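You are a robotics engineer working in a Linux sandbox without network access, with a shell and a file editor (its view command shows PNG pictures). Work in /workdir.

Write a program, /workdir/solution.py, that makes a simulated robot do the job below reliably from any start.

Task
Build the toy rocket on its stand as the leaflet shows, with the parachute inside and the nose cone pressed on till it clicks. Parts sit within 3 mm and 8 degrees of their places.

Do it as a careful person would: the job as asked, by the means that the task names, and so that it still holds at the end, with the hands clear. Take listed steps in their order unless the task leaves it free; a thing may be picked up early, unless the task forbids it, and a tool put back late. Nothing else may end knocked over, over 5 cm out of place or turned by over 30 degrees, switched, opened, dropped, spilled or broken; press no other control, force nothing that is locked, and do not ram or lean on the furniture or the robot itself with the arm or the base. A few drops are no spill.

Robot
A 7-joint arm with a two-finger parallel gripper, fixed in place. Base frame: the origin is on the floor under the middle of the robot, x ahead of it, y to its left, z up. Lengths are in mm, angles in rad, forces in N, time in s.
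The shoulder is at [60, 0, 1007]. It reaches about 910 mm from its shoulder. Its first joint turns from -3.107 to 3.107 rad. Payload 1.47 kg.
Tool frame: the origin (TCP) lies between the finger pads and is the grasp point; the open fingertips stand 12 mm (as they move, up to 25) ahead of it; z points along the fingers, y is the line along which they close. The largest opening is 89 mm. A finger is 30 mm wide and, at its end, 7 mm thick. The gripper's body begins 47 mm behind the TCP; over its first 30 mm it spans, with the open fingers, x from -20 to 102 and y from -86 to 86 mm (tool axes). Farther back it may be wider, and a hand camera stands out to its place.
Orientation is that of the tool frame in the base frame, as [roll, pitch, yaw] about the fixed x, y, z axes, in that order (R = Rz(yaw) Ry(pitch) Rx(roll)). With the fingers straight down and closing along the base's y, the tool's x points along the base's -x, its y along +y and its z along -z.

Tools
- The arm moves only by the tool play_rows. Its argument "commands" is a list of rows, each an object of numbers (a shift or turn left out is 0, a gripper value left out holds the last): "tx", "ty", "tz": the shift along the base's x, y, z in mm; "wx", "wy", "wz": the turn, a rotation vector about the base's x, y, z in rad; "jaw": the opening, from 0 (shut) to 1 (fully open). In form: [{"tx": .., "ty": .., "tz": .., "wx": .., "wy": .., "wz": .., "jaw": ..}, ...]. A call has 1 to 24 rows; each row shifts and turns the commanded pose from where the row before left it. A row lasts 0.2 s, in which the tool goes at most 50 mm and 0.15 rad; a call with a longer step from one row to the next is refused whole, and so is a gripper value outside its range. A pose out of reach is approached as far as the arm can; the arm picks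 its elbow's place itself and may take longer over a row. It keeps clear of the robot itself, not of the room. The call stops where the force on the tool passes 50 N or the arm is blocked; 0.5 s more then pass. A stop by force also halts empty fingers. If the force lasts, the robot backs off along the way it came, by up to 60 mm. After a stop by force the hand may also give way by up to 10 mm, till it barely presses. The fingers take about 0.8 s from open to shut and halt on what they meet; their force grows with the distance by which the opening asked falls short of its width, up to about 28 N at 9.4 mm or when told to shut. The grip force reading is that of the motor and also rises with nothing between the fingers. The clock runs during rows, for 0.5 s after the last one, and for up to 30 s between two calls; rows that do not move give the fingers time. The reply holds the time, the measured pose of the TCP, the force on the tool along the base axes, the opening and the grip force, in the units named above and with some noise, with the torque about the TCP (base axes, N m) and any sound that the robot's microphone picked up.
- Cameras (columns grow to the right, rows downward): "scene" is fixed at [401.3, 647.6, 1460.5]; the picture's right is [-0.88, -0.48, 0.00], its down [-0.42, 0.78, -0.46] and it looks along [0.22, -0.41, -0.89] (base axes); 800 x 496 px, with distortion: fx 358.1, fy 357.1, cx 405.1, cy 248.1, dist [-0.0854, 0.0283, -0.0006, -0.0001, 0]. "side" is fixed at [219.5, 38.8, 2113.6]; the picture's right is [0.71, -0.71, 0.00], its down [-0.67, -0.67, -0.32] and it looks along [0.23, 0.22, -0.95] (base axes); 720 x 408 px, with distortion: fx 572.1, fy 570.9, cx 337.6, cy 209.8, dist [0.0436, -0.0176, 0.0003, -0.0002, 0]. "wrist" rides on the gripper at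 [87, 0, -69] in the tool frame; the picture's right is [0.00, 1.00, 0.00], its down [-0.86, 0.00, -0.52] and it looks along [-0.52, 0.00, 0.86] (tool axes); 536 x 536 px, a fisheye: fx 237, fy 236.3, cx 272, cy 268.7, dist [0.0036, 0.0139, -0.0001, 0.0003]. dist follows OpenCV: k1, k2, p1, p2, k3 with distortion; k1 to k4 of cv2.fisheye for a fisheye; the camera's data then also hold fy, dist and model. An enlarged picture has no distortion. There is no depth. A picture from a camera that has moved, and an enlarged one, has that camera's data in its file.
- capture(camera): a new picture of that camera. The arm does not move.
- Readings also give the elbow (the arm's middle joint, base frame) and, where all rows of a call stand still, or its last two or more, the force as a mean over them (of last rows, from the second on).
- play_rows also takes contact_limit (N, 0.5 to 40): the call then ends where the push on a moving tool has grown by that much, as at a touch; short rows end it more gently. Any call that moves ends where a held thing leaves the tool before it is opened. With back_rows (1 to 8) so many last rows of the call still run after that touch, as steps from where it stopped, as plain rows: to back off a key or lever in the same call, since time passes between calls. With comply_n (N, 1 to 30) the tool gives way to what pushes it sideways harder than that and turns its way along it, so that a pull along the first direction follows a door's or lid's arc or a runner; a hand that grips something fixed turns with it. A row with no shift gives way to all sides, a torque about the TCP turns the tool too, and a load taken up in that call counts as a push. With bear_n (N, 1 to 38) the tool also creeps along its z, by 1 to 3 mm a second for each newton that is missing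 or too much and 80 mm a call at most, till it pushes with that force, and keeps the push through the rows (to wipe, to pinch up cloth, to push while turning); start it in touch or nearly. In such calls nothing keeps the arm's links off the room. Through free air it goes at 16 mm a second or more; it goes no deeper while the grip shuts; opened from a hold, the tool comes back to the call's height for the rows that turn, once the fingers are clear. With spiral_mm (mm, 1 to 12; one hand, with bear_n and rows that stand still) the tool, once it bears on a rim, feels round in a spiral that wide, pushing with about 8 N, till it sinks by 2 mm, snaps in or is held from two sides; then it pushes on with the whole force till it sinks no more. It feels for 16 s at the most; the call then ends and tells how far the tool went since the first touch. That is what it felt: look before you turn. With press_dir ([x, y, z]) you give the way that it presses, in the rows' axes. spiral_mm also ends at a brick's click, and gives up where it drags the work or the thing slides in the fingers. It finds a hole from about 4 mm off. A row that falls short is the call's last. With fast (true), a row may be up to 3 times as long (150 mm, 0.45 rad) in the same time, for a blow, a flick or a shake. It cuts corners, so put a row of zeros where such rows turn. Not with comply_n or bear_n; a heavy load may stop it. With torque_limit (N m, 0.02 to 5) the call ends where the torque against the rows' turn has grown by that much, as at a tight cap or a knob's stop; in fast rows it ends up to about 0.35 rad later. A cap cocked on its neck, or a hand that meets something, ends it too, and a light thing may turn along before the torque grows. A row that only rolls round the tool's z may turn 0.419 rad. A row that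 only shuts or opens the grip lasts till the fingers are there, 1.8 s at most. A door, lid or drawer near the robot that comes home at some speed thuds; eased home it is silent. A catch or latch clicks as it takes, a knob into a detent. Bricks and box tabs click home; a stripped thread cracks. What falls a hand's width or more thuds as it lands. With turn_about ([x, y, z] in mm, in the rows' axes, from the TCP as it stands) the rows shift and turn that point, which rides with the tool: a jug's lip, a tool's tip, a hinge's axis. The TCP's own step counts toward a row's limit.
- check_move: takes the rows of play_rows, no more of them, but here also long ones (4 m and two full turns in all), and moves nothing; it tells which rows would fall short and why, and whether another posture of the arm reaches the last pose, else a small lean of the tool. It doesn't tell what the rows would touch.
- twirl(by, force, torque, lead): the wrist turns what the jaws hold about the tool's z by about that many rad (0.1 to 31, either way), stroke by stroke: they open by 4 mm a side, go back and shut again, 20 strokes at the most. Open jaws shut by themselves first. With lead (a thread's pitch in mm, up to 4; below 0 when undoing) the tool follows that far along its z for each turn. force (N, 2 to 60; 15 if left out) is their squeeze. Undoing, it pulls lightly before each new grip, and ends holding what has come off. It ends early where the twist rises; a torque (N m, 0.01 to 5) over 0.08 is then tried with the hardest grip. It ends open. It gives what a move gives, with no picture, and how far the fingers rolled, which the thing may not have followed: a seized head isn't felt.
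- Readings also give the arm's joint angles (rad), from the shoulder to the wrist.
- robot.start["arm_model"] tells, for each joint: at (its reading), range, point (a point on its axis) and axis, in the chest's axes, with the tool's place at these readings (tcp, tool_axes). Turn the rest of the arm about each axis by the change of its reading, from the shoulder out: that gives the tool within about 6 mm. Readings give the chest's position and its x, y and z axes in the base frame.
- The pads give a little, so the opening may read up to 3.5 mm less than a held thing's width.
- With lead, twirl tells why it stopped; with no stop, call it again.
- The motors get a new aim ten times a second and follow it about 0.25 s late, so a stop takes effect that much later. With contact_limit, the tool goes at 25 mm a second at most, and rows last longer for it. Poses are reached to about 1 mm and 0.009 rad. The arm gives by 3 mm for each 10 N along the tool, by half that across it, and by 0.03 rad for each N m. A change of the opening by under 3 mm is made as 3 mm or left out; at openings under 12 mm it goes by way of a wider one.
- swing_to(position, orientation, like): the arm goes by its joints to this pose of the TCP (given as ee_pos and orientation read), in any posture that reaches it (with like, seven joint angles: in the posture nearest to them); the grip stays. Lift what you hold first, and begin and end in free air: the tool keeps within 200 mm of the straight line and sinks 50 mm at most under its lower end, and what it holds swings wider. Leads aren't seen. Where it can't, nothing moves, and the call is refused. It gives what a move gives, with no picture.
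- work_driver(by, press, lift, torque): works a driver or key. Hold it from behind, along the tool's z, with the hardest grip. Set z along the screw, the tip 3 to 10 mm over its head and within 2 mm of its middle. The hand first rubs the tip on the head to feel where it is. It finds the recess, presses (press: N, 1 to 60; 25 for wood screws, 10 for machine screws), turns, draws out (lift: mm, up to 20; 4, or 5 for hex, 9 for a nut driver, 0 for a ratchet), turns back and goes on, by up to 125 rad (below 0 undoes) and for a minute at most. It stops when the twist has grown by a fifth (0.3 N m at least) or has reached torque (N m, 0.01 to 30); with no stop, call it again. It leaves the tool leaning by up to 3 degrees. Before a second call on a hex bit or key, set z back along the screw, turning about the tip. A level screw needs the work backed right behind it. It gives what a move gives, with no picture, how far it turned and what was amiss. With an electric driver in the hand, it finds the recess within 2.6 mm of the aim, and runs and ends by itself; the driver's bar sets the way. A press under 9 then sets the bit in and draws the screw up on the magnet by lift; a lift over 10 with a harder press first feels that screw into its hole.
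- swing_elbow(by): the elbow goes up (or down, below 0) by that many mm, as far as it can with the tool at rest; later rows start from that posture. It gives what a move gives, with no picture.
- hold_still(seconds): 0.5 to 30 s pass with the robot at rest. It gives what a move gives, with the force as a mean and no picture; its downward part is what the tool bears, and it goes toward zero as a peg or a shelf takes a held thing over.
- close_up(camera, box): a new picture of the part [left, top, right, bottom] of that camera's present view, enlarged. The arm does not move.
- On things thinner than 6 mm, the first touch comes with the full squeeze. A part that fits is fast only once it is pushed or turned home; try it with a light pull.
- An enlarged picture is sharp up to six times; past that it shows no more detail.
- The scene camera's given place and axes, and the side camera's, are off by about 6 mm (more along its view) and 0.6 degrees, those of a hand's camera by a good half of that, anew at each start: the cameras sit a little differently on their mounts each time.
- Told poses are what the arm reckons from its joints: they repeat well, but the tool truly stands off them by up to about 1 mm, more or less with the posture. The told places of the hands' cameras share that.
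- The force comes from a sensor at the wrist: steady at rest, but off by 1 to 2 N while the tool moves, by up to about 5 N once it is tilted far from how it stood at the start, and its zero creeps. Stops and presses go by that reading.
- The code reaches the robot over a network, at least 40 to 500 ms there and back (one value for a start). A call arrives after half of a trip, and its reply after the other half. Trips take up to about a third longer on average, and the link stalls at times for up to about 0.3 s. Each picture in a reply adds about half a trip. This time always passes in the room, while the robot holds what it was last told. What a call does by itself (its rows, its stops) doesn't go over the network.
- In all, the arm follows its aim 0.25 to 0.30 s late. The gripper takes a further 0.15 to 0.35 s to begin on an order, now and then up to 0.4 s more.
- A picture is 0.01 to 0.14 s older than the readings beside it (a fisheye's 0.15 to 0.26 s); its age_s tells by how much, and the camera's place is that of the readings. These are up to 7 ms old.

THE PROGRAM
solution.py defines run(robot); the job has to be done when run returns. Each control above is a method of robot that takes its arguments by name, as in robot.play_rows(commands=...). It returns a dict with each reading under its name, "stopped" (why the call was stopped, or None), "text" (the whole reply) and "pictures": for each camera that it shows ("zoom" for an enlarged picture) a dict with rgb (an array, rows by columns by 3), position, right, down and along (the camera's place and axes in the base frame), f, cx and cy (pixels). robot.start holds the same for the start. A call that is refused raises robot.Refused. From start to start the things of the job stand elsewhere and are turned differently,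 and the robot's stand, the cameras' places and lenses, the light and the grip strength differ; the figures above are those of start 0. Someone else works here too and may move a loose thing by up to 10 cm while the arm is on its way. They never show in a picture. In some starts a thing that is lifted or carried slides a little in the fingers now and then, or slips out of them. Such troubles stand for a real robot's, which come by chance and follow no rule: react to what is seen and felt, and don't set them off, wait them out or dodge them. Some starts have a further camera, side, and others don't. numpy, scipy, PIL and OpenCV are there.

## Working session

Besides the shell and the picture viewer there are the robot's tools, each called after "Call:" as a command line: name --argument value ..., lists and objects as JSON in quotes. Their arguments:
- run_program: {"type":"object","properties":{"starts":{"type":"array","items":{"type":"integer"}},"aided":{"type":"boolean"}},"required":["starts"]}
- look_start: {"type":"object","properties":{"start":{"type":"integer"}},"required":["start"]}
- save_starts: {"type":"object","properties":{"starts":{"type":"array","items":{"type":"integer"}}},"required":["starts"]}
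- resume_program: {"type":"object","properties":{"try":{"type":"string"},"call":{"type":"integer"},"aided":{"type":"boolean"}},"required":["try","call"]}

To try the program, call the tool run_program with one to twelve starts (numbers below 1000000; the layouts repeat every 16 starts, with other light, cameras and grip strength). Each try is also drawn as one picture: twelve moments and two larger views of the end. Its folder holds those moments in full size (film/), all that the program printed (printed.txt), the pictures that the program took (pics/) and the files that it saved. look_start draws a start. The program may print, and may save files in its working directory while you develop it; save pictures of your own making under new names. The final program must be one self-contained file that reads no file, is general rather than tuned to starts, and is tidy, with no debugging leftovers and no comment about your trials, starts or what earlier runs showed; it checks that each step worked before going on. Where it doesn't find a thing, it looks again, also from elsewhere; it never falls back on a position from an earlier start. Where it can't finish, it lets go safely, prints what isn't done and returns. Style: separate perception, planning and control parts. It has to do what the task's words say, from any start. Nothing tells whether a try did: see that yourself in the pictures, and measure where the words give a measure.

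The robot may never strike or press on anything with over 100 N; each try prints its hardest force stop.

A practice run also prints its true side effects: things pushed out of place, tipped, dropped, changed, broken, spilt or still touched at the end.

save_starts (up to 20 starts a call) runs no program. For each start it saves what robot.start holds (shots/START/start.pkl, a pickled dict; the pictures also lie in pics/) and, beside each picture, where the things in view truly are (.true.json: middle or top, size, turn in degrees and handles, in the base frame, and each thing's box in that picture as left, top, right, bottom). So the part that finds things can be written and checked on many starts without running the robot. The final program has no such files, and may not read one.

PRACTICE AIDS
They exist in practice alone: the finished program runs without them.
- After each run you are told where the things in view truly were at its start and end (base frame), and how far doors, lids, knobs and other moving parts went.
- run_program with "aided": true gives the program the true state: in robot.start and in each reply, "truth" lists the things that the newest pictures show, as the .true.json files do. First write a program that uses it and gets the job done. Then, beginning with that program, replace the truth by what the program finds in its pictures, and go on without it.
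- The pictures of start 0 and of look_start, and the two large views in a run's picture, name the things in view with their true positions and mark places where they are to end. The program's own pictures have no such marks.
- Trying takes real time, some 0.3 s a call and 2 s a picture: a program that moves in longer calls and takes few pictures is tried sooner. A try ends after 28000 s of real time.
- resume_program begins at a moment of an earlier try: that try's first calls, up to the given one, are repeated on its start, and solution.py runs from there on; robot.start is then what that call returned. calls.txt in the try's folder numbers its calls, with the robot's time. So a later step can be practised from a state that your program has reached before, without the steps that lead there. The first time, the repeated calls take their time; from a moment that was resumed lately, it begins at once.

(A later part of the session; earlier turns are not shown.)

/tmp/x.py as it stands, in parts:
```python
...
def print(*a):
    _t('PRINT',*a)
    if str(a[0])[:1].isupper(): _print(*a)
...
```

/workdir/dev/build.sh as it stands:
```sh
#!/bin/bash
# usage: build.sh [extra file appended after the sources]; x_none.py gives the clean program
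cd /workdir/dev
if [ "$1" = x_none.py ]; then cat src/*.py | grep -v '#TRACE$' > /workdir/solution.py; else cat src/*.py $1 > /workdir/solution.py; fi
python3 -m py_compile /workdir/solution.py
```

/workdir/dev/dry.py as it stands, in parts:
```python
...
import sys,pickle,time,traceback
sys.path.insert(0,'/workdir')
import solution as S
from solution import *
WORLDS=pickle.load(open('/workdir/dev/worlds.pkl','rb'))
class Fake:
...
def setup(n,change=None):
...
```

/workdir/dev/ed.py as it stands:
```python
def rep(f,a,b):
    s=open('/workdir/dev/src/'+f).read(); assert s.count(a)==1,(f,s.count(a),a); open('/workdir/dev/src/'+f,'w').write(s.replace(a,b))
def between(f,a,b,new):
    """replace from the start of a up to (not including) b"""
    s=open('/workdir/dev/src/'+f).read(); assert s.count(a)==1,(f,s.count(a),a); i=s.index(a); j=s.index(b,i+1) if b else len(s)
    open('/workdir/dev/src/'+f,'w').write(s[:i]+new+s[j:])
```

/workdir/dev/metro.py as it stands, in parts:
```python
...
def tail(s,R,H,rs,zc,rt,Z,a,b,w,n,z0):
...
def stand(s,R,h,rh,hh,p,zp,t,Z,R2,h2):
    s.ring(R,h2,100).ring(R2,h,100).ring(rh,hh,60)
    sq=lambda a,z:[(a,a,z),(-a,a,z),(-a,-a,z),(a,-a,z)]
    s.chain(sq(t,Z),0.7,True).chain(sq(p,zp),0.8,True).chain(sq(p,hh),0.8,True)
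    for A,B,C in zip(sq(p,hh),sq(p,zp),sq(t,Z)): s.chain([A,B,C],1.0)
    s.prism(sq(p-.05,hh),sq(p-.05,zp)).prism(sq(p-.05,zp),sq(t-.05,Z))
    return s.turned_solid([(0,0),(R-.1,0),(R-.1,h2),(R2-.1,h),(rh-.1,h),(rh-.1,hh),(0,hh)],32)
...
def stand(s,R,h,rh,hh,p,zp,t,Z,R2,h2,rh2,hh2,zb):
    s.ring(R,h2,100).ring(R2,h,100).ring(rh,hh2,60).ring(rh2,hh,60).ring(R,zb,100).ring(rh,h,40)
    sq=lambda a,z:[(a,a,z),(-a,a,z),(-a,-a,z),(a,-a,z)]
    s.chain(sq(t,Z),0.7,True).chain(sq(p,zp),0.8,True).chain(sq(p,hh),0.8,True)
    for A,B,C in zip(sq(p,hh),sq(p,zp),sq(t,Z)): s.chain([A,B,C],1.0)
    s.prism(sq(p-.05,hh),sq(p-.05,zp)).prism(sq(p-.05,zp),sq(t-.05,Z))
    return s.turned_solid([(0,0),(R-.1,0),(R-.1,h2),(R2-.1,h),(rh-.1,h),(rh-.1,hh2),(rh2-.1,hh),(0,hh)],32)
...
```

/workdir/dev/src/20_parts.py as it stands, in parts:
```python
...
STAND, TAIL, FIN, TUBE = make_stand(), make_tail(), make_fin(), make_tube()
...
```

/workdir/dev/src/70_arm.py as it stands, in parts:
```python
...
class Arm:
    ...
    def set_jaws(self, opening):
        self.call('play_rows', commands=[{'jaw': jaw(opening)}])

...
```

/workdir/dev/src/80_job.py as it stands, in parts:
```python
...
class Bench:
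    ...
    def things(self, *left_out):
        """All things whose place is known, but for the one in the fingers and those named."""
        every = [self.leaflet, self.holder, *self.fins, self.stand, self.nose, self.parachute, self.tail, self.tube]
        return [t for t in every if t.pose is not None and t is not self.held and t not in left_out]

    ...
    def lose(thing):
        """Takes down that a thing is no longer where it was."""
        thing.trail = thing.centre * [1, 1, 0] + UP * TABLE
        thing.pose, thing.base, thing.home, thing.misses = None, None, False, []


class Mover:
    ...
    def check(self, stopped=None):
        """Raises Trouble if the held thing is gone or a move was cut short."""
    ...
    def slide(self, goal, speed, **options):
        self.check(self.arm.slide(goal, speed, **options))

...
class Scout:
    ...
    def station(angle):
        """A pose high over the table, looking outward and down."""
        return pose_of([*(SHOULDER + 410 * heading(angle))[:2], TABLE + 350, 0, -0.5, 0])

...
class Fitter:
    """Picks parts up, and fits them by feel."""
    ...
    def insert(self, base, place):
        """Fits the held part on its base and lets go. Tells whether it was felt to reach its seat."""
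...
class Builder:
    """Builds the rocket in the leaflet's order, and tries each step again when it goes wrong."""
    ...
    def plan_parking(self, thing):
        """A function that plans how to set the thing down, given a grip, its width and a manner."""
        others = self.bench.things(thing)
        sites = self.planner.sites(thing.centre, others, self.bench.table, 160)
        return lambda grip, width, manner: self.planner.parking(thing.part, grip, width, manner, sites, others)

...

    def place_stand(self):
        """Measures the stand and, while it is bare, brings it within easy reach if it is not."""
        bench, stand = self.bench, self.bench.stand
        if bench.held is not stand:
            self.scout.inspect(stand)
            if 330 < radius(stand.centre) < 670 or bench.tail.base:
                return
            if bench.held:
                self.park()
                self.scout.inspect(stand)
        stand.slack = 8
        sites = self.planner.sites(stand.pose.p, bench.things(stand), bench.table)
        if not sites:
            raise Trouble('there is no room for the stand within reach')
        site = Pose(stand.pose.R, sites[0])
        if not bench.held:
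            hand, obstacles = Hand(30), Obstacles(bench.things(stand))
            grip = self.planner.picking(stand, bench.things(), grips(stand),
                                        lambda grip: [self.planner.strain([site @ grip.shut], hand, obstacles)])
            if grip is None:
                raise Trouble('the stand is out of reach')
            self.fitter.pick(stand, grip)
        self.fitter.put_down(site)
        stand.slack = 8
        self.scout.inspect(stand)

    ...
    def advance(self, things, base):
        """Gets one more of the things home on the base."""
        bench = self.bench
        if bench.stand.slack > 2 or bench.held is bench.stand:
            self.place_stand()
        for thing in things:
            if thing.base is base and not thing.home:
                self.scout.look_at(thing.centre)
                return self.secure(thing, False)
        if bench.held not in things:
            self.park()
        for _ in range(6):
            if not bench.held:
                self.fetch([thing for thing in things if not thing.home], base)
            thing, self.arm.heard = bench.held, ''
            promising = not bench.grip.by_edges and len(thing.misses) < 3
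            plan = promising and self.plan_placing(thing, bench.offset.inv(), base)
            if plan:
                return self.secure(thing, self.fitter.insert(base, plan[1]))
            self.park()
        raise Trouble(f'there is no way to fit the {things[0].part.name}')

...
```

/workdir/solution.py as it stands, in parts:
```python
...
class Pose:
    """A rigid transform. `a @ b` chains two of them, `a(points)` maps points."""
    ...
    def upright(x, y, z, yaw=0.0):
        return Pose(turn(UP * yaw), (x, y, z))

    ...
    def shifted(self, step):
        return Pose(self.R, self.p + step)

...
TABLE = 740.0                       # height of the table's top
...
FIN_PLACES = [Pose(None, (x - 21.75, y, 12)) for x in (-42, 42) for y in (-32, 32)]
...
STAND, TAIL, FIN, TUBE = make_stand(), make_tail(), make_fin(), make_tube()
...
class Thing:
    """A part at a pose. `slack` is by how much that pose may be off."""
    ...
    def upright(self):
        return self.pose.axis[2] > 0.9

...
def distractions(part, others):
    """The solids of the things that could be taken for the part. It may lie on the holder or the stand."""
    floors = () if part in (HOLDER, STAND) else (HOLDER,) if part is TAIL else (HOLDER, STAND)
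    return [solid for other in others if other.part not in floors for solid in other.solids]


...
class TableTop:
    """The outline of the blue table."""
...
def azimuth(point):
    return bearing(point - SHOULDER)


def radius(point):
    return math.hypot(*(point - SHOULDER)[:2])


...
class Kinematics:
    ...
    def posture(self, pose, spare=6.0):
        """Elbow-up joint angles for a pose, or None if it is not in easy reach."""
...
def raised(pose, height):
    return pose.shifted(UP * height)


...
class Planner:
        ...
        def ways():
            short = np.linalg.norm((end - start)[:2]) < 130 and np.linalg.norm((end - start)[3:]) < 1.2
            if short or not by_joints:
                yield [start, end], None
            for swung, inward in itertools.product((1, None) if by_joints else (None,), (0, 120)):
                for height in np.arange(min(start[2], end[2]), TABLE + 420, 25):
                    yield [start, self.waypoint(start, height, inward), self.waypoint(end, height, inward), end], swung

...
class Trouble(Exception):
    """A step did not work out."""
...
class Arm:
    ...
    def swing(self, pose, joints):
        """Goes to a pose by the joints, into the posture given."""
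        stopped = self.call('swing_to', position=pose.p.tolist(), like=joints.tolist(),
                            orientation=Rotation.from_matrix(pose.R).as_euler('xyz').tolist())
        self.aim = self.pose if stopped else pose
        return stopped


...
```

Call:
run_program --starts '[111,112,113,114,115,117,118,119,120,121,122,126]'

```text
start 111: the program ran to its end; ended at 556 s after 339 calls; force stops 0; side effects: none; picture: runs/038_start111/film.png
truly, at the start (base frame, mm): rocket stand middle [501.0, 162.0, 768.0], turned -123.0 degrees; tail section middle [334.0, 277.0, 776.0], turned 177.0 degrees; rocket fin middle [707.0, 15.0, 778.0], turned -45.0 degrees; rocket fin middle [752.0, 60.0, 778.0], turned -45.0 degrees; rocket fin middle [766.0, -44.0, 778.0], turned -45.0 degrees; rocket fin middle [811.0, 1.0, 778.0], turned -45.0 degrees; body tube middle [297.0, 478.0, 787.0], turned 110.0 degrees; rolled parachute middle [455.0, 356.0, 771.0], turned -117.0 degrees; nose cone middle [557.0, 347.0, 760.0], turned -22.0 degrees; fin holder middle [758.0, 9.0, 752.0], turned -45.0 degrees
truly, at the end (base frame, mm): rocket stand middle [501.0, 162.0, 768.0], turned -123.0 degrees; tail section middle [501.0, 162.0, 802.0], turned 145.0 degrees; rocket fin middle [521.0, 192.0, 795.0], turned 55.0 degrees; rocket fin middle [531.0, 142.0, 795.0], turned -35.0 degrees; rocket fin middle [471.0, 183.0, 795.0], turned 145.0 degrees; rocket fin middle [480.0, 132.0, 795.0], turned -125.0 degrees; body tube middle [501.0, 162.0, 869.0], turned 75.0 degrees; rolled parachute middle [500.0, 162.0, 871.0], turned -139.0 degrees; nose cone middle [501.0, 162.0, 942.0], turned -176.0 degrees
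Trying again: the tail section is not where it was
The rocket is built.

start 112: the program ran to its end; ended at 47 s after 38 calls; force stops 0; side effects: none; picture: runs/038_start112/film.png
truly, at the start (base frame, mm): rocket stand middle [438.0, 677.0, 768.0], turned 8.0 degrees; tail section middle [432.0, 241.0, 776.0], turned -119.0 degrees; rocket fin middle [606.0, 178.0, 778.0], turned -47.0 degrees; rocket fin middle [653.0, 221.0, 778.0], turned -47.0 degrees; rocket fin middle [663.0, 116.0, 778.0], turned -47.0 degrees; rocket fin middle [710.0, 159.0, 778.0], turned -47.0 degrees; body tube middle [422.0, 502.0, 787.0], turned 139.0 degrees; rolled parachute middle [336.0, 565.0, 771.0], turned 167.0 degrees; nose cone middle [309.0, 334.0, 759.0], turned -97.0 degrees
truly, at the end (base frame, mm): rocket stand middle [409.0, 670.0, 768.0], turned 7.0 degrees; tail section middle [432.0, 241.0, 776.0], turned -119.0 degrees; rocket fin middle [606.0, 178.0, 778.0], turned -47.0 degrees; rocket fin middle [653.0, 221.0, 778.0], turned -47.0 degrees; rocket fin middle [663.0, 116.0, 778.0], turned -47.0 degrees; rocket fin middle [710.0, 159.0, 778.0], turned -47.0 degrees; body tube middle [422.0, 502.0, 787.0], turned 139.0 degrees; rolled parachute middle [336.0, 565.0, 771.0], turned 167.0 degrees; nose cone middle [309.0, 334.0, 759.0], turned -97.0 degrees; fin holder middle [657.0, 170.0, 752.0], turned -47.0 degrees
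Trying again: the stand slipped out of the fingers
Giving up: TypeError("unsupported operand type(s) for @: 'NoneType' and 'Pose'")
Not fitted: tail section, fin, fin, fin, fin, body tube, parachute, nose cone

start 113: the program ran to its end; ended at 562 s after 301 calls; force stops 0; side effects: none; picture: runs/038_start113/film.png
truly, at the start (base frame, mm): rocket stand middle [426.0, 325.0, 768.0], turned -51.0 degrees; tail section middle [332.0, 397.0, 776.0], turned 64.0 degrees; rocket fin middle [538.0, 145.0, 778.0], turned -49.0 degrees; rocket fin middle [587.0, 187.0, 778.0], turned -49.0 degrees; rocket fin middle [594.0, 82.0, 778.0], turned -49.0 degrees; rocket fin middle [642.0, 124.0, 778.0], turned -49.0 degrees; body tube middle [342.0, 571.0, 787.0], turned 151.0 degrees; rolled parachute middle [226.0, 427.0, 771.0], turned 74.0 degrees; nose cone middle [245.0, 522.0, 759.0], turned -64.0 degrees
truly, at the end (base frame, mm): rocket stand middle [426.0, 325.0, 768.0], turned -51.0 degrees; tail section middle [426.0, 325.0, 802.0], turned 39.0 degrees; rocket fin middle [455.0, 348.0, 796.0], turned 39.0 degrees; rocket fin middle [449.0, 297.0, 795.0], turned -51.0 degrees; rocket fin middle [404.0, 353.0, 795.0], turned 129.0 degrees; rocket fin middle [398.0, 302.0, 795.0], turned -141.0 degrees; body tube middle [426.0, 325.0, 869.0], turned 130.0 degrees; rolled parachute middle [427.0, 327.0, 871.0], turned 37.0 degrees; nose cone middle [426.0, 325.0, 942.0], turned -111.0 degrees; leaflet middle [626.0, 458.0, 873.0], turned -59.0 degrees; fin holder middle [589.0, 135.0, 752.0], turned -49.0 degrees
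The rocket is built.

start 114: the program ran to its end; ended at 473 s after 302 calls; force stops 0; side effects: none; picture: runs/038_start114/film.png
truly, at the start (base frame, mm): rocket stand middle [443.0, 303.0, 768.0], turned 43.0 degrees; tail section middle [256.0, 251.0, 776.0], turned 65.0 degrees; rocket fin middle [614.0, 217.0, 778.0], turned -17.0 degrees; rocket fin middle [633.0, 279.0, 778.0], turned -17.0 degrees; rocket fin middle [694.0, 192.0, 778.0], turned -17.0 degrees; rocket fin middle [713.0, 253.0, 778.0], turned -17.0 degrees; body tube middle [328.0, 528.0, 787.0], turned -157.0 degrees; rolled parachute middle [299.0, 461.0, 771.0], turned -3.0 degrees; nose cone middle [216.0, 375.0, 759.0], turned -51.0 degrees
truly, at the end (base frame, mm): rocket stand middle [443.0, 303.0, 768.0], turned 43.0 degrees; tail section middle [443.0, 303.0, 802.0], turned 42.0 degrees; rocket fin middle [469.0, 328.0, 795.0], turned 43.0 degrees; rocket fin middle [467.0, 276.0, 795.0], turned -48.0 degrees; rocket fin middle [418.0, 330.0, 795.0], turned 132.0 degrees; rocket fin middle [416.0, 279.0, 795.0], turned -138.0 degrees; body tube middle [443.0, 303.0, 869.0], turned -174.0 degrees; rolled parachute middle [444.0, 304.0, 871.0], turned -19.0 degrees; nose cone middle [443.0, 303.0, 942.0], turned 149.0 degrees; fin holder middle [662.0, 235.0, 752.0], turned -17.0 degrees
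The rocket is built.

start 115: the program ran to its end; ended at 1169 s after 752 calls; force stops 0; side effects: none; picture: runs/038_start115/film.png
truly, at the start (base frame, mm): rocket stand middle [473.0, 423.0, 768.0], turned 48.0 degrees; tail section middle [246.0, 431.0, 776.0], turned -156.0 degrees; rocket fin middle [505.0, 101.0, 778.0], turned -50.0 degrees; rocket fin middle [555.0, 142.0, 778.0], turned -50.0 degrees; rocket fin middle [559.0, 37.0, 778.0], turned -50.0 degrees; rocket fin middle [608.0, 77.0, 778.0], turned -50.0 degrees; body tube middle [338.0, 542.0, 787.0], turned 72.0 degrees; rolled parachute middle [590.0, 253.0, 771.0], turned -138.0 degrees; nose cone middle [379.0, 341.0, 759.0], turned -12.0 degrees
truly, at the end (base frame, mm): rocket stand middle [473.0, 423.0, 768.0], turned 48.0 degrees; tail section middle [473.0, 424.0, 802.0], turned -132.0 degrees; rocket fin middle [446.0, 448.0, 796.0], turned 138.0 degrees; rocket fin middle [449.0, 397.0, 795.0], turned -132.0 degrees; rocket fin middle [498.0, 450.0, 795.0], turned 48.0 degrees; rocket fin middle [500.0, 399.0, 795.0], turned -42.0 degrees; body tube middle [473.0, 424.0, 869.0], turned 63.0 degrees; rolled parachute middle [473.0, 425.0, 871.0], turned -121.0 degrees; nose cone middle [473.0, 424.0, 942.0], turned -103.0 degrees
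Trying again: the tail section is not where it was
Trying again: the tail section slipped out of the fingers
Trying again: the fin slipped out of the fingers
Trying again: the fin slipped out of the fingers
Trying again: the fin slipped out of the fingers
Trying again: the fin slipped out of the fingers
Trying again: the fin slipped out of the fingers
The rocket is built.

start 117: the program ran to its end; ended at 475 s after 313 calls; force stops 0; side effects: none; picture: runs/038_start117/film.png
truly, at the start (base frame, mm): rocket stand middle [474.0, 331.0, 768.0], turned -142.0 degrees; tail section middle [383.0, 604.0, 776.0], turned 114.0 degrees; rocket fin middle [516.0, 25.0, 778.0], turned -25.0 degrees; rocket fin middle [542.0, 83.0, 778.0], turned -25.0 degrees; rocket fin middle [592.0, -10.0, 778.0], turned -25.0 degrees; rocket fin middle [619.0, 49.0, 778.0], turned -25.0 degrees; body tube middle [407.0, 464.0, 787.0], turned 100.0 degrees; rolled parachute middle [662.0, 252.0, 771.0], turned 134.0 degrees; nose cone middle [365.0, 262.0, 759.0], turned 131.0 degrees; fin holder middle [566.0, 37.0, 752.0], turned -25.0 degrees
truly, at the end (base frame, mm): rocket stand middle [474.0, 331.0, 768.0], turned -142.0 degrees; tail section middle [474.0, 331.0, 802.0], turned 127.0 degrees; rocket fin middle [503.0, 353.0, 796.0], turned 37.0 degrees; rocket fin middle [452.0, 360.0, 795.0], turned 127.0 degrees; rocket fin middle [496.0, 302.0, 795.0], turned -53.0 degrees; rocket fin middle [445.0, 309.0, 795.0], turned -141.0 degrees; body tube middle [474.0, 331.0, 869.0], turned 76.0 degrees; rolled parachute middle [473.0, 329.0, 871.0], turned 163.0 degrees; nose cone middle [474.0, 331.0, 942.0], turned -156.0 degrees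; leaflet middle [655.0, 480.0, 873.0], turned -47.0 degrees; fin holder middle [566.0, 37.0, 752.0], turned -24.0 degrees
Trying again: the fin has slid in the fingers
Trying again: the fin has slid in the fingers
Trying again: the parachute slipped out of the fingers
The rocket is built.

start 118: the program ran to its end; ended at 601 s after 352 calls; force stops 0; side effects: none; picture: runs/038_start118/film.png
truly, at the start (base frame, mm): rocket stand middle [535.0, 245.0, 768.0], turned 148.0 degrees; tail section middle [471.0, 84.0, 776.0], turned -137.0 degrees; rocket fin middle [678.0, 51.0, 778.0], turned -11.0 degrees; rocket fin middle [690.0, 114.0, 778.0], turned -11.0 degrees; rocket fin middle [760.0, 35.0, 778.0], turned -11.0 degrees; rocket fin middle [772.0, 97.0, 778.0], turned -11.0 degrees; body tube middle [351.0, 207.0, 787.0], turned 96.0 degrees; rolled parachute middle [472.0, 382.0, 771.0], turned 97.0 degrees; nose cone middle [405.0, 495.0, 760.0], turned -36.0 degrees
truly, at the end (base frame, mm): rocket stand middle [535.0, 245.0, 768.0], turned 148.0 degrees; tail section middle [535.0, 245.0, 802.0], turned -122.0 degrees; rocket fin middle [554.0, 276.0, 795.0], turned 59.0 degrees; rocket fin middle [566.0, 226.0, 795.0], turned -32.0 degrees; rocket fin middle [504.0, 264.0, 795.0], turned 149.0 degrees; rocket fin middle [516.0, 214.0, 795.0], turned -122.0 degrees; body tube middle [535.0, 245.0, 869.0], turned 96.0 degrees; rolled parachute middle [533.0, 245.0, 871.0], turned 82.0 degrees; nose cone middle [535.0, 245.0, 942.0], turned -159.0 degrees
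Trying again: the fin has slid in the fingers
Trying again: the parachute is not where it was
The rocket is built.

start 119: the program ran to its end; ended at 488 s after 296 calls; force stops 0; side effects: none; picture: runs/038_start119/film.png
truly, at the start (base frame, mm): rocket stand middle [587.0, 165.0, 768.0], turned -86.0 degrees; tail section middle [544.0, 9.0, 776.0], turned 71.0 degrees; rocket fin middle [647.0, -25.0, 778.0], turned -44.0 degrees; rocket fin middle [691.0, 21.0, 778.0], turned -44.0 degrees; rocket fin middle [708.0, -83.0, 778.0], turned -44.0 degrees; rocket fin middle [752.0, -37.0, 778.0], turned -44.0 degrees; body tube middle [469.0, 344.0, 787.0], turned 5.0 degrees; rolled parachute middle [378.0, 217.0, 771.0], turned -100.0 degrees; nose cone middle [648.0, 343.0, 759.0], turned 42.0 degrees
truly, at the end (base frame, mm): rocket stand middle [587.0, 165.0, 768.0], turned -86.0 degrees; tail section middle [587.0, 165.0, 802.0], turned 93.0 degrees; rocket fin middle [623.0, 167.0, 796.0], turned 3.0 degrees; rocket fin middle [585.0, 201.0, 795.0], turned 93.0 degrees; rocket fin middle [589.0, 129.0, 795.0], turned -87.0 degrees; rocket fin middle [550.0, 163.0, 795.0], turned -177.0 degrees; body tube middle [587.0, 165.0, 869.0], turned -22.0 degrees; rolled parachute middle [588.0, 163.0, 871.0], turned -106.0 degrees; nose cone middle [587.0, 165.0, 942.0], turned -162.0 degrees; fin holder middle [698.0, -31.0, 752.0], turned -44.0 degrees
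The rocket is built.

start 120: the program ran to its end; ended at 623 s after 425 calls; force stops 0; side effects: none; picture: runs/038_start120/film.png
truly, at the start (base frame, mm): rocket stand middle [653.0, 223.0, 768.0], turned -50.0 degrees; tail section middle [552.0, 112.0, 776.0], turned 66.0 degrees; rocket fin middle [641.0, -9.0, 778.0], turned -65.0 degrees; rocket fin middle [699.0, 18.0, 778.0], turned -65.0 degrees; rocket fin middle [676.0, -85.0, 778.0], turned -65.0 degrees; rocket fin middle [734.0, -58.0, 778.0], turned -65.0 degrees; body tube middle [553.0, 378.0, 787.0], turned 175.0 degrees; rolled parachute middle [315.0, 397.0, 771.0], turned -139.0 degrees; nose cone middle [383.0, 253.0, 759.0], turned -44.0 degrees
truly, at the end (base frame, mm): rocket stand middle [653.0, 223.0, 768.0], turned -50.0 degrees; tail section middle [653.0, 223.0, 802.0], turned 41.0 degrees; rocket fin middle [676.0, 195.0, 796.0], turned -49.0 degrees; rocket fin middle [680.0, 247.0, 795.0], turned 41.0 degrees; rocket fin middle [629.0, 251.0, 795.0], turned 131.0 degrees; rocket fin middle [625.0, 200.0, 795.0], turned -139.0 degrees; body tube middle [653.0, 223.0, 869.0], turned 170.0 degrees; rolled parachute middle [654.0, 224.0, 871.0], turned -173.0 degrees; nose cone middle [653.0, 223.0, 942.0], turned -139.0 degrees
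Trying again: the fin slipped out of the fingers
Trying again: the fin slipped out of the fingers
The rocket is built.

start 121: the program ran to its end; ended at 574 s after 339 calls; force stops 0; side effects: none; picture: runs/038_start121/film.png
truly, at the start (base frame, mm): rocket stand middle [598.0, 228.0, 768.0], turned -166.0 degrees; tail section middle [311.0, 374.0, 776.0], turned 8.0 degrees; rocket fin middle [722.0, 44.0, 778.0], turned -60.0 degrees; rocket fin middle [777.0, 76.0, 778.0], turned -60.0 degrees; rocket fin middle [763.0, -29.0, 778.0], turned -60.0 degrees; rocket fin middle [819.0, 3.0, 778.0], turned -60.0 degrees; body tube middle [357.0, 438.0, 787.0], turned -126.0 degrees; rolled parachute middle [492.0, 553.0, 771.0], turned 12.0 degrees; nose cone middle [511.0, 361.0, 759.0], turned -85.0 degrees; fin holder middle [770.0, 25.0, 752.0], turned -60.0 degrees
truly, at the end (base frame, mm): rocket stand middle [598.0, 228.0, 768.0], turned -166.0 degrees; tail section middle [598.0, 228.0, 802.0], turned 15.0 degrees; rocket fin middle [633.0, 237.0, 796.0], turned 15.0 degrees; rocket fin middle [607.0, 193.0, 795.0], turned -75.0 degrees; rocket fin middle [589.0, 263.0, 795.0], turned 105.0 degrees; rocket fin middle [563.0, 219.0, 795.0], turned -165.0 degrees; body tube middle [598.0, 228.0, 869.0], turned -157.0 degrees; rolled parachute middle [599.0, 229.0, 871.0], turned -4.0 degrees; nose cone middle [598.0, 228.0, 942.0], turned -136.0 degrees
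Trying again: the fin slipped out of the fingers
The rocket is built.

start 122: the program ran to its end; ended at 608 s after 357 calls; force stops 0; side effects: none; picture: runs/038_start122/film.png
truly, at the start (base frame, mm): rocket stand middle [405.0, 414.0, 768.0], turned -115.0 degrees; tail section middle [261.0, 459.0, 776.0], turned -151.0 degrees; rocket fin middle [633.0, 332.0, 778.0], turned -62.0 degrees; rocket fin middle [690.0, 361.0, 778.0], turned -62.0 degrees; rocket fin middle [672.0, 257.0, 778.0], turned -62.0 degrees; rocket fin middle [728.0, 287.0, 778.0], turned -62.0 degrees; body tube middle [317.0, 573.0, 787.0], turned -154.0 degrees; rolled parachute middle [598.0, 215.0, 771.0], turned 100.0 degrees; nose cone middle [569.0, 415.0, 759.0], turned 161.0 degrees
truly, at the end (base frame, mm): rocket stand middle [405.0, 415.0, 768.0], turned -114.0 degrees; tail section middle [405.0, 415.0, 802.0], turned 156.0 degrees; rocket fin middle [420.0, 448.0, 796.0], turned 66.0 degrees; rocket fin middle [372.0, 429.0, 795.0], turned 156.0 degrees; rocket fin middle [438.0, 400.0, 795.0], turned -24.0 degrees; rocket fin middle [390.0, 382.0, 795.0], turned -114.0 degrees; body tube middle [405.0, 415.0, 869.0], turned -163.0 degrees; rolled parachute middle [406.0, 417.0, 871.0], turned 135.0 degrees; nose cone middle [405.0, 415.0, 942.0], turned -116.0 degrees
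Trying again: the fin did not go into its slot
The rocket is built.

start 126: the program ran to its end; ended at 490 s after 316 calls; force stops 0; side effects: none; picture: runs/038_start126/film.png
truly, at the start (base frame, mm): rocket stand middle [438.0, 527.0, 768.0], turned -30.0 degrees; tail section middle [556.0, 288.0, 776.0], turned 172.0 degrees; rocket fin middle [636.0, 214.0, 778.0], turned -53.0 degrees; rocket fin middle [687.0, 252.0, 778.0], turned -53.0 degrees; rocket fin middle [686.0, 147.0, 778.0], turned -53.0 degrees; rocket fin middle [737.0, 185.0, 778.0], turned -53.0 degrees; body tube middle [184.0, 424.0, 787.0], turned -148.0 degrees; rolled parachute middle [590.0, 423.0, 771.0], turned 168.0 degrees; nose cone middle [369.0, 383.0, 759.0], turned -155.0 degrees
truly, at the end (base frame, mm): rocket stand middle [438.0, 527.0, 768.0], turned -30.0 degrees; tail section middle [438.0, 527.0, 802.0], turned -119.0 degrees; rocket fin middle [455.0, 559.0, 796.0], turned 61.0 degrees; rocket fin middle [406.0, 543.0, 795.0], turned 153.0 degrees; rocket fin middle [470.0, 509.0, 795.0], turned -29.0 degrees; rocket fin middle [421.0, 495.0, 795.0], turned -119.0 degrees; body tube middle [438.0, 526.0, 869.0], turned -162.0 degrees; rolled parachute middle [437.0, 525.0, 871.0], turned 170.0 degrees; nose cone middle [438.0, 526.0, 942.0], turned -104.0 degrees
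The rocket is built.
```

```bash
cd /workdir && tail -14 runs/038_start112/calls.txt | cut -c1-200; cmp solution.py dev/bak/clean_038.py && echo same; grep -n "^def fit_\|^def convincing\|^class Sighting\|    def cover\|^def best_matches" -A1 dev/src/*.py | grep "def \|class " | cut -c1-150; sed -n 135,175p dev/src/70_arm.py
```

```text
25 25.0 s close_up
26 25.9 s play_rows
27 28.1 s play_rows
28 29.5 s play_rows
29 30.7 s play_rows
30 33.3 s play_rows
31 35.1 s play_rows
32 36.6 s hold_still
33 39.4 s play_rows
34 41.2 s play_rows
35 43.6 s swing_to
36 43.7 s capture
37 43.9 s close_up
38 46.8 s play_rows
same
dev/src/30_camera.py:77:class Sighting:
dev/src/30_camera.py:95:    def cover(self, pose, colour, strict=False):
dev/src/30_camera.py:149:def best_matches(sightings, poses, reach, directions):
dev/src/30_camera.py:158:def fit_pose(sightings, likely, pivot, spread, reaches=(9, 6, 4, 3, 2.5, 2, 2), start=None):
dev/src/30_camera.py:196:def fit_mount(pictures, width):
dev/src/45_refine.py:7:def convincing(part, share):
dev/src/45_refine.py:17:def fit_resting(part, pose, picture, screens, reach, rough):
dev/src/45_refine.py:53:def fit_fins(ways, picture, screens, count):
dev/src/45_refine.py:123:def fit_fallen(part, pose, sightings, solids):
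dev/src/45_refine.py:145:def fit_held(part, offset, picture, width, down):
dev/src/45_refine.py:162:def fit_height(part, seat, depth, picture, screens):
        self.lens = robot.start['pictures']['wrist']
        self.mount = CAMERA_MOUNT
        self.calibrated = False
        self.offsets = []

    def _posed(self, data):
        """The hand camera's picture, and the tool's pose when it was taken."""
        tool = Picture(data).pose @ CAMERA_MOUNT.inv()
        self.offsets = self.offsets[-11:] + [self.arm.pose.p - tool.p]
        tool = tool.shifted(np.median(self.offsets, axis=0))
        return Picture(data, tool @ self.mount), tool

    def whole(self):
        return self._posed(self.robot.capture(camera='wrist')['pictures']['wrist'])[0]

    def calibrate(self):
        """Measures how the camera sits on the hand, by the open fingers, unless that is done."""
        if self.calibrated:
            return
        finger = np.array([[15, 52, 10], [-15, 44, 10], [-15, 44, -22], [8, 58, -24]])
        pictures = [self.close(self.arm.pose(finger * [1, side, 1]), 12)[0] for side in (-1, 1)]
        mount, share = fit_mount(pictures, self.arm.width)
        if share > 0.6:
            self.mount, self.calibrated = mount, share > 0.8

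    def close(self, points, margin):
        """An enlarged picture of these points (base frame) and of `margin` mm around them."""
        view = Picture(self.lens, self.arm.pose @ self.mount)
        pixels = view.project(points)
        pixels = pixels[view.shows(pixels)]
        if not len(pixels):
            raise Trouble('the hand camera does not show the place')
        pad = margin * view.scale(np.mean(points, axis=0))
        middle = (pixels.min(0) + pixels.max(0)) / 2
        half = max((pixels.max(0) - pixels.min(0)).max() / 2 + pad, 45)
        box = np.clip(np.r_[middle - half, middle + half], 0, view.rgb.shape[0] - 1)
        return self._posed(self.robot.close_up(camera='wrist', box=box.round().tolist())['pictures']['zoom'])
```

```bash
cd /workdir/dev && python3 - <<'PY'
exec(open('ed.py').read())
rep('80_job.py',"""        thing.pose, thing.base, thing.home, thing.misses = None, None, False, []
""","""        thing.pose, thing.base, thing.slack, thing.home, thing.misses = None, None, 8, False, []
""")
rep('80_job.py','''    def place_stand(self):
''','''    def may_stay(self, stand):
        """Whether the stand is within easy reach, or is no longer bare."""
        return self.bench.tail.base is stand or 330 < radius(stand.centre) < 670

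    def place_stand(self):
''')
rep('80_job.py',"""            if 330 < radius(stand.centre) < 670 or bench.tail.base:
""","""            if self.may_stay(stand):
""")
rep('80_job.py',"""        stand.slack = 8
        sites = self.planner.sites(stand.pose.p""","""        sites = self.planner.sites(stand.pose.p""")
rep('80_job.py',"""        if bench.stand.slack > 2 or bench.held is bench.stand:
""","""        if bench.stand.slack > 2 or bench.held is bench.stand or not self.may_stay(bench.stand):
""")
PY
bash build.sh x_none.py
cat > fuzz.py <<'PY'
"""the job's logic under random faults; perception and touch are faked at a low level. fuzz.py FROM TO"""
import sys,random,collections,signal
sys.path.insert(0,'/workdir/dev')
from dry import *
def trial(seed):
    rnd=random.Random(seed); lay=0 if seed%3==0 else rnd.randrange(16); P=rnd.choice([0.04,0.1,0.2]); bad=lambda k=1:rnd.random()<P*k
    robot=Fake(lay); B=Builder(robot); b=B.bench; W=WORLDS[lay]; sc=B.scout
    first=rnd.choice([0,0,1,2,3,4])       # faults begin at this step
    def on(): return all(t.home for ts,_ in B.steps[:first] for t in ts)
    oops=lambda k=1:on() and bad(k)
    def survey():
        b.table=TableTop.__new__(TableTop); b.table.corners=W['table']; fins=iter(b.fins); miss=[]
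        for name,R,p in W['things']:
            t=next(fins) if name=='fin' else [t for t in vars(b).values() if isinstance(t,Thing) and t.part.name==name][0]
            t.pose,t.slack=Pose(R,p),(10 if name=='leaflet' else 8)
            if name=='fin': t.base=b.holder
        for t in (b.holder,b.stand,b.nose,b.parachute,b.tail,b.tube):
            if oops(0.7):
                t.pose=None; miss.append(t)
                if t is b.holder:
                    for f in b.fins: f.pose=f.base=None
        mid=azimuth(np.r_[W['table'].mean(0),0]); sc.stations=[sc.station(mid+k) for k in(.45,0,-.45)]
        st=sc.stations[2]; B.arm.swing(st,robot.K.posture(st)); return miss+[b.tube]
    sc.survey=survey
    class Pic:
        pose=property(lambda s:B.arm.pose)
        def seen_in(s,t): return s
    class View: picture=Pic()
    sc.overview=View; sc.eyes.close=lambda pts,m:(np.asarray(pts)+0,(Pic(),B.arm.pose))[1]
    class Ev:
        def __init__(s,part,views,others): s.part=part; s.others=others; distractions(part,others)
        def score(s,pose): Thing(s.part,pose).solids; return (0.0 if oops(0.2) else 0.8),1.0
        def search(s,table):
            if bad(1.5): return []
            sites=B.planner.sites(np.r_[B.arm.pose.p[:2],TABLE],s.others,table,160)
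            rest=rnd.choice(s.part.rests) if bad(2) or s.part is FIN else s.part.rests[0]
            return [(0.8,Pose.upright(*p[:2],TABLE,rnd.uniform(0,6))@rest) for p in sites[:1]]
    class Sight:
        def __init__(s,*a): pass
        def cover(s,*a): return 0 if oops(0.5) else 1
    S.Evidence,S.Sighting=Ev,Sight
    share=lambda k=1:0.1 if oops(k) else 0.95
    S.fit_resting=lambda part,pose,*a:(pose,share(0.6))
    S.fit_fallen=lambda part,pose,*a:(pose,share())
    S.fit_held=lambda part,off,*a:(off.shifted([0,0,6]) if oops(0.15) else off,share(0.5))
    S.fit_height=lambda part,seat,depth,*a:(rnd.uniform(0,depth) if oops(0.6) else 0,share(0.6))
    def fins(ways,pic,screens,count):
        old=[f.pose for f in b.fins if f.base is b.holder]; sl=[ways[0]@p for p in FIN_PLACES]
        if old: sl=[s for s in sl if any(np.linalg.norm(s.p-o.p)<12 for o in old)] or sl[:len(old)]
        return ways[0],sl[:count-(count>0 and oops(0.4))]
    S.fit_fins=fins
    play=robot.play_rows
    def play2(commands,**k):
        if b.held and oops(0.08): robot.w=0.0
        if len(commands)>2 and oops(0.06):
            res=play(commands[:len(commands)//2],**k); res['stopped']='force'; return res
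        res=play(commands,**k)
        if any(r.get('jaw')==0 for r in commands) and oops(0.5): robot.w=res['width']=0.0
        return res
    robot.play_rows=play2
    def thread(*a):
        if oops(): raise Trouble('no slot')
    B.fitter.thread_fin=thread
    B.fitter.touch=lambda d:B.mover.slide(raised(B.arm.aim,-min(4,d-4)),4)
    def lower(point,floor,*a,**k):
        left=rnd.uniform(0,30) if oops() else 0
        B.mover.slide(raised(B.arm.aim,floor+left-B.arm.pose(point)[2]),6); return left
    B.fitter.lower=lower
    pick=B.fitter.pick
    def pick2(t,g): robot.thick=g.width; return pick(t,g)
    B.fitter.pick=pick2
    log=[]; S.print=lambda *a:log.append(' '.join(map(str,a[1:])))
    def late(*a): raise TimeoutError
    signal.signal(signal.SIGALRM,late); signal.alarm(45); out=[]
    for stage in (B.build,B.withdraw):
        try: stage(); out.append('ok')
        except Trouble as e: out.append(f'trouble[{e}; {collections.Counter(log[-8:]).most_common(1)}]')
        except TimeoutError: out.append('time'); break
        except Exception: out.append('BUG '+' / '.join(x.strip() for x in traceback.format_exc().splitlines() if not set(x.strip())<=set('^~'))[-520:].replace('File "/workdir/solution.py", ',''))
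    signal.alarm(0); print(seed,lay,P,first,len(log),*out,flush=True)
for seed in range(int(sys.argv[1]),int(sys.argv[2])): trial(seed)
PY
export OMP_NUM_THREADS=1; (timeout 560 python3 fuzz.py 0 22 > /tmp/f0.txt 2>&1 & timeout 560 python3 fuzz.py 100 122 > /tmp/f1.txt 2>&1; wait); cat /tmp/f0.txt /tmp/f1.txt > /tmp/f.txt; wc -l < /tmp/f.txt; grep -c "ok ok" /tmp/f.txt; grep -c " time" /tmp/f.txt; grep -v "ok ok\| time" /tmp/f.txt | cut -c1-600 | head -24
```

```text
44
44
0
```

```bash
cd /workdir/dev && awk '{printf "%s/%s/%s:%s ", $2,$3,$4,$5}' /tmp/f.txt; echo; sed -i 's/P=rnd.choice(\[0.04,0.1,0.2\])/P=rnd.choice([0.15,0.25,0.35])/; s/first=rnd.choice(\[0,0,1,2,3,4\])/first=rnd.choice([0,0,0,1,2,3,4])/; s/if b.held and oops(0.08)/if b.held and oops(0.2)/' fuzz.py; export OMP_NUM_THREADS=1; (timeout 570 python3 fuzz.py 200 260 > /tmp/f0.txt 2>&1 & timeout 570 python3 fuzz.py 300 360 > /tmp/f1.txt 2>&1; wait); cat /tmp/f0.txt /tmp/f1.txt > /tmp/f.txt; wc -l < /tmp/f.txt; grep -c "ok ok" /tmp/f.txt; grep -c " time" /tmp/f.txt; grep BUG /tmp/f.txt | cut -c1-600 | head -8;  grep -v BUG /tmp/f.txt | grep trouble | cut -c1-190 | head -14
```

```text
0/0.1/2:1 4/0.2/0:5 1/0.04/0:2 0/0.04/3:0 7/0.1/0:5 8/0.2/1:6 0/0.2/0:13 10/0.04/2:0 7/0.1/2:0 0/0.1/3:3 1/0.1/2:2 14/0.2/2:6 0/0.1/1:5 8/0.1/4:0 3/0.2/4:3 0/0.04/0:1 11/0.1/2:1 13/0.1/1:3 0/0.04/0:0 1/0.2/0:15 4/0.1/4:1 0/0.04/2:1 4/0.1/2:2 6/0.2/1:18 0/0.04/4:0 14/0.2/4:2 0/0.04/4:1 0/0.2/1:5 15/0.04/3:0 7/0.2/3:10 0/0.04/4:0 8/0.04/2:0 12/0.2/0:8 0/0.04/1:0 15/0.2/3:0 0/0.2/4:3 0/0.04/3:0 9/0.04/0:4 9/0.04/4:0 0/0.04/0:1 5/0.1/0:5 9/0.04/4:0 0/0.2/0:31 2/0.04/3:1 
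57
46
4
211 11 0.35 0 30 trouble[the fin is not where it was; [('the fin is not where it was', 4)]] ok
212 12 0.35 0 35 trouble[the parachute is not where it was; [('the parachute is not where it was', 3)]] ok
220 7 0.35 0 34 trouble[the fin is not where it was; [('a move was stopped: force', 2)]] ok
300 0 0.35 0 45 trouble[there is no place for the fin; [('there is no place for the fin', 8)]] trouble[there is no place for the fin; [('there is no place for the fin', 8)]]
307 9 0.35 0 36 trouble[the fin is not home; [('the fin is not home', 4)]] ok
313 5 0.35 1 29 trouble[the fin has slid in the fingers; [('the fin is not where it was', 2)]] ok
324 0 0.35 0 36 trouble[there is no place for the fin; [('there is no place for the fin', 8)]] trouble[there is no place for the fin; [('there is no place for the fin', 8)]]
```

```bash
cd /workdir/dev && grep -n "    def sites" -A62 src/60_plan.py | sed -E 's/^[0-9]+[-:]//' | sed -n 1,75p; export OMP_NUM_THREADS=1; mkdir -p /tmp/old && cp bak/clean_038.py /tmp/old/solution.py && sed "s#sys.path.insert(0,'/workdir')#sys.path.insert(0,'/tmp/old')#" dry.py > /tmp/old/dry.py && sed "s#sys.path.insert(0,'/workdir/dev')#sys.path.insert(0,'/tmp/old')#; s/for seed in range(int(sys.argv\[1\]),int(sys.argv\[2\]))/for seed in range(201,225,3)/" fuzz.py > /tmp/old/fuzz.py; (cd /tmp/old; timeout 200 python3 fuzz.py | grep -c BUG) & sed "s/        except Trouble as e: out.append(/        except Trouble as e:\n            if b.held: print('offset',b.offset.p.round(1),'planned',b.grip.shut.inv().p.round(1),'edges',b.grip.by_edges,'at',B.arm.pose.p.round(),'sites',len(B.planner.sites(b.held.centre,b.things(),b.table,160)))\n            out.append(/" fuzz.py > /tmp/fz.py; python3 /tmp/fz.py 300 301 | cut -c1-150; python3 /tmp/fz.py 324 325 | cut -c1-150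; wait
```

```text
    def sites(near, things, table, run=0):
        """Free spots where the hand can work all round, with `run` mm of free way toward the robot; the best first."""
        points = plane_grid((-600, -700), (800, 700), 15).reshape(-1, 3)
        reach = np.hypot(*(points - SHOULDER)[:, :2].T)
        points = points[(reach > 420 + run / 4) & (reach < 620) & (table.depth(points) > 80)]
        inward = unit((SHOULDER - points) * [1, 1, 0])
        lanes = [points + inward * back + UP * 5 for back in range(0, run + 1, 40)]
        room = np.min([thing.part.distance(thing.pose.inv()(lane)) - 45 * (thing.part is LEAFLET)
                       for thing in things for lane in lanes], axis=0)
        cost = np.linalg.norm(points - near, axis=1) + 5 * np.maximum(0, 115 - room) + 30 * np.maximum(0, 75 - room)
        cost[room < (50 if run else 75)] = math.inf
        sites = []
        while np.isfinite(cost).any() and len(sites) < 6:
            sites.append(points[np.argmin(cost)])
            cost[np.linalg.norm(points - sites[-1], axis=1) < 60] = math.inf
        return sites

    def lookout(self, point, hand, obstacles):
        """A tool pose from which the camera looks down on a point."""
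        for height, back in itertools.product((150, 200, 260, 320), (95, 150, 30, 250)):
            distance = np.clip(radius(point) - back, 290, 620)
            pose = pose_of([*(SHOULDER + distance * heading(azimuth(point)))[:2], TABLE + height, 0, -0.3, 0])
            if hand.gap(pose, obstacles) > 25 and self.kinematics.posture(pose) is not None:
                return pose
        raise Trouble('there is no place to look from')

    def waypoint(self, stance, height, inward):
        """A stance lifted to a height and drawn in, at least as far as the arm's reach asks."""
        point = np.r_[stance[:2], max(stance[2], height)]
        for pull in np.arange(inward, 250, 20):
            distance = max(radius(point) - pull, min(radius(point), 400))
            lifted = np.r_[(SHOULDER + distance * heading(azimuth(point)))[:2], point[2], stance[3:]]
            if self.kinematics.posture(pose_of(lifted)) is not None:
                break
        return lifted

    def route(self, joints, start, goal, hand, obstacles, headroom, by_joints, margin):
        """A way from the stance `start` to the tool pose `goal`: up, across and down; None if there is none.

        It is a list of stances, each with the posture to swing into, or with None for a straight move.
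        Swinging across keeps the elbow up, which straight moves let wander to the side.
        """
        end = stance_of(goal)
        ends = [(pose.p, hand.gap(pose, obstacles), hand.height(pose)) for pose in (pose_of(start), goal)]

        def clear(pose, q, least):
            need = min([margin] + [gap - 1 + 0.01 * margin * np.linalg.norm(pose.p - p) for p, gap, _ in ends])
            floor = min([headroom] + [low - 3 + 1.5 * max(0, math.hypot(*(pose.p - p)[:2]) - 30) for p, _, low in ends])
            return (hand.gap(pose, obstacles) >= max(need, least) and hand.height(pose) >= floor
                    and self.arm_gap(q, obstacles) >= 0)

        def follow(stances, swung):
            legs, q = [], joints
            for k, (a, b) in enumerate(zip(stances, stances[1:])):
                if k == swung:
                    posture = self.kinematics.posture(pose_of(b))
                    if posture is None or not all(clear(self.kinematics.forward(step)[0], step, margin + 10)
                                                  for step in np.linspace(q, posture, 30)):
                        return None
                    q = posture
                    legs.append((b, posture))
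                elif np.abs(a - b).max() > 1e-6:
                    for pose in blend(a, b, 22):
offset [34.  -0.  46.7] planned [34.  -0.  40.7] edges False at [132. 504. 921.] sites 0
300 0 0.35 0 45 trouble[there is no place for the fin; [('there is no place for the fin', 8)]] trouble[there is no place for the fin; [('there is no p
offset [34.  -0.  46.7] planned [34.  -0.  40.7] edges False at [289. 400. 927.] sites 0
324 0 0.35 0 36 trouble[there is no place for the fin; [('there is no place for the fin', 8)]] trouble[there is no place for the fin; [('there is no p
0
```

```bash
cd /workdir/dev && grep -n "    def parking" -A36 src/60_plan.py | sed -E 's/^[0-9]+[-:]//'; cat > /tmp/st.py <<'PY'
import sys; sys.path.insert(0,'/workdir/dev')
from dry import *
for lay in range(16):
    robot,B=setup(lay); b=B.bench; B.scout.survey(); B.place_stand(); out=[]
    for gone in ([b.tail],[b.tail,b.tube]):
        out+=[len(B.planner.sites(b.stand.centre,b.things(*gone),b.table,run)) for run in (160,80)]
    print(lay,out,end='; ')
PY
python3 /tmp/st.py
```

```text
    def parking(self, part, grip, width, manner, sites, things):
        """The best pose on the table for a part held with this grip: (cost, pose), or None.

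        If it is to lie, its top points toward the robot, from where it is easily stood up.
        """
        rest, hand, obstacles = self.resting(part, grip, manner), Hand(width + RELEASE_SPARE), Obstacles(things)
        sink = max(0, -hand.height(rest @ grip))       # the fingertips may meet the table a little before the part
        if lean_of(rest @ grip) > 0.95 or sink > {STANDING: 3, LYING: 10, ANYHOW: 30}[manner]:
            return None
        for rank, site in enumerate(sites):
            yaws = azimuth(site) + (math.pi - bearing(rest.axis) + np.array([0, -0.3, 0.3]) if manner is LYING else
                                    np.arange(12) * math.pi / 6)
            options = []
            for yaw in yaws:
                pose = Pose.upright(*site[:2], 0, yaw) @ rest
                tool = pose @ grip
                cost = self.strain([raised(tool, sink + 4), raised(tool, 40), backed(tool, 45)], hand, obstacles)
                if manner is LYING and cost < math.inf:
                    later = Pose.upright(*site[:2], TABLE + 20, bearing(-pose.axis)) @ Pose(turn([0, -1, 0]) @ DOWNWARD)
                    cost += self.strain([backed(later, 15), backed(later, 75)], hand, obstacles)
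                options.append((cost + 0.15 * abs(stance_of(tool)[5]) + 0.2 * rank, pose))
            best = min(options, key=first)
            if best[0] < math.inf:
                return best
        return None

    def picking(self, thing, things, choices, plan_placing):
        """The best of some grips on a thing, or None. `plan_placing(grip)` begins with the cost of putting it down."""
        obstacles = Obstacles([other for other in things if other is not thing])
        itself = Obstacles([Thing(thing.part, thing.pose, 0.0)])
        aside = self.sidestep(thing, things)
        options, hands, placings, best, bound = [], {}, {}, (math.inf, None), math.inf
        for cost, grip in choices:
            tool = thing.pose @ grip.open
            cost += 3 * lean_of(tool) ** 2 + 0.1 * abs(stance_of(tool)[5]) + 2 * sum(map(grip.resembles, thing.misses))
            options.append((cost, grip))
        for cost, grip in sorted(options, key=first):
0 [6, 6, 6, 6]; 1 [6, 6, 6, 6]; 2 [6, 6, 6, 6]; 3 [6, 6, 6, 6]; 4 [6, 6, 6, 6]; 5 [6, 6, 6, 6]; 6 [6, 6, 6, 6]; 7 [6, 6, 6, 6]; 8 [6, 6, 6, 6]; 9 [6, 6, 6, 6]; 10 [6, 6, 6, 6]; 11 [6, 6, 6, 6]; 12 [6, 6, 6, 6]; 13 [6, 6, 6, 6]; 14 [6, 6, 6, 6]; 15 [6, 6, 6, 6]; 
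```

```bash
cd /workdir/dev && python3 - <<'PY'
exec(open('ed.py').read())
rep('80_job.py',"""        sites = self.planner.sites(thing.centre, others, self.bench.table, 160)
""","""        sites = (self.planner.sites(thing.centre, others, self.bench.table, 160)
                 or self.planner.sites(thing.centre, others, self.bench.table, 40))
""")
PY
cat > x_stand.py <<'PY'


_put, _drops = Fitter.put_down, [0]
def _put2(self, pose):
    """practice only: lets go of the stand part of the way, twice"""
    if self.bench.held.part is STAND and _drops[0] < 2:
        _drops[0] += 1
        self.arm.slide(self.arm.aim.shifted([-35, -5, 0]), 8)
        self.arm.set_jaws(30); self.arm.slide(raised(self.arm.aim, 45), 10); self.arm.set_jaws(0)
        self.mover.check()
    return _put(self, pose)
Fitter.put_down = _put2
_init = Builder.__init__
def _init2(self, robot):
    _init(self, robot); self.steps = self.steps[:1]
Builder.__init__ = _init2
PY
cat x_dbg.py x_stand.py > /tmp/x.py; bash build.sh /tmp/x.py
```

```text
(no output)
```

Call:
run_program --starts '[112,96]' --aided true

```text
start 112: the program ran to its end; ended at 179 s after 128 calls; force stops 0; side effects: none; picture: runs/039_start112/film.png
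truly, at the start (base frame, mm): rocket stand middle [438.0, 677.0, 768.0], turned 8.0 degrees; tail section middle [432.0, 241.0, 776.0], turned -119.0 degrees; rocket fin middle [606.0, 178.0, 778.0], turned -47.0 degrees; rocket fin middle [653.0, 221.0, 778.0], turned -47.0 degrees; rocket fin middle [663.0, 116.0, 778.0], turned -47.0 degrees; rocket fin middle [710.0, 159.0, 778.0], turned -47.0 degrees; body tube middle [422.0, 502.0, 787.0], turned 139.0 degrees; rolled parachute middle [336.0, 565.0, 771.0], turned 167.0 degrees; nose cone middle [309.0, 334.0, 759.0], turned -97.0 degrees
truly, at the end (base frame, mm): rocket stand middle [195.0, 605.0, 768.0], turned 7.0 degrees; tail section middle [195.0, 606.0, 802.0], turned -84.0 degrees; rocket fin middle [606.0, 178.0, 778.0], turned -47.0 degrees; rocket fin middle [653.0, 221.0, 778.0], turned -47.0 degrees; rocket fin middle [663.0, 116.0, 778.0], turned -47.0 degrees; rocket fin middle [710.0, 159.0, 778.0], turned -47.0 degrees; body tube middle [422.0, 502.0, 787.0], turned 139.0 degrees; rolled parachute middle [336.0, 565.0, 771.0], turned 167.0 degrees; nose cone middle [309.0, 334.0, 759.0], turned -97.0 degrees
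Trying again: the stand slipped out of the fingers
Trying again: the stand slipped out of the fingers
The rocket is built.

start 96: the program ran to its end; ended at 171 s after 103 calls; force stops 0; side effects: none; picture: runs/039_start96/film.png
truly, at the start (base frame, mm): rocket stand middle [438.0, 677.0, 768.0], turned 8.0 degrees; tail section middle [432.0, 241.0, 776.0], turned -119.0 degrees; rocket fin middle [606.0, 178.0, 778.0], turned -47.0 degrees; rocket fin middle [653.0, 221.0, 778.0], turned -47.0 degrees; rocket fin middle [663.0, 116.0, 778.0], turned -47.0 degrees; rocket fin middle [710.0, 159.0, 778.0], turned -47.0 degrees; body tube middle [422.0, 502.0, 787.0], turned 139.0 degrees; rolled parachute middle [336.0, 565.0, 771.0], turned 167.0 degrees; nose cone middle [309.0, 334.0, 759.0], turned -97.0 degrees; fin holder middle [657.0, 170.0, 752.0], turned -47.0 degrees; leaflet middle [706.0, 481.0, 873.0], turned -38.0 degrees
truly, at the end (base frame, mm): rocket stand middle [202.0, 608.0, 768.0], turned 8.0 degrees; tail section middle [202.0, 608.0, 802.0], turned -81.0 degrees; rocket fin middle [606.0, 178.0, 778.0], turned -47.0 degrees; rocket fin middle [653.0, 221.0, 778.0], turned -47.0 degrees; rocket fin middle [663.0, 116.0, 778.0], turned -47.0 degrees; rocket fin middle [710.0, 159.0, 778.0], turned -47.0 degrees; body tube middle [422.0, 502.0, 787.0], turned 139.0 degrees; rolled parachute middle [336.0, 565.0, 771.0], turned 167.0 degrees; nose cone middle [309.0, 334.0, 759.0], turned -97.0 degrees
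Trying again: the stand slipped out of the fingers
Trying again: the stand slipped out of the fingers
Trying again: the stand slipped out of the fingers
The rocket is built.
```

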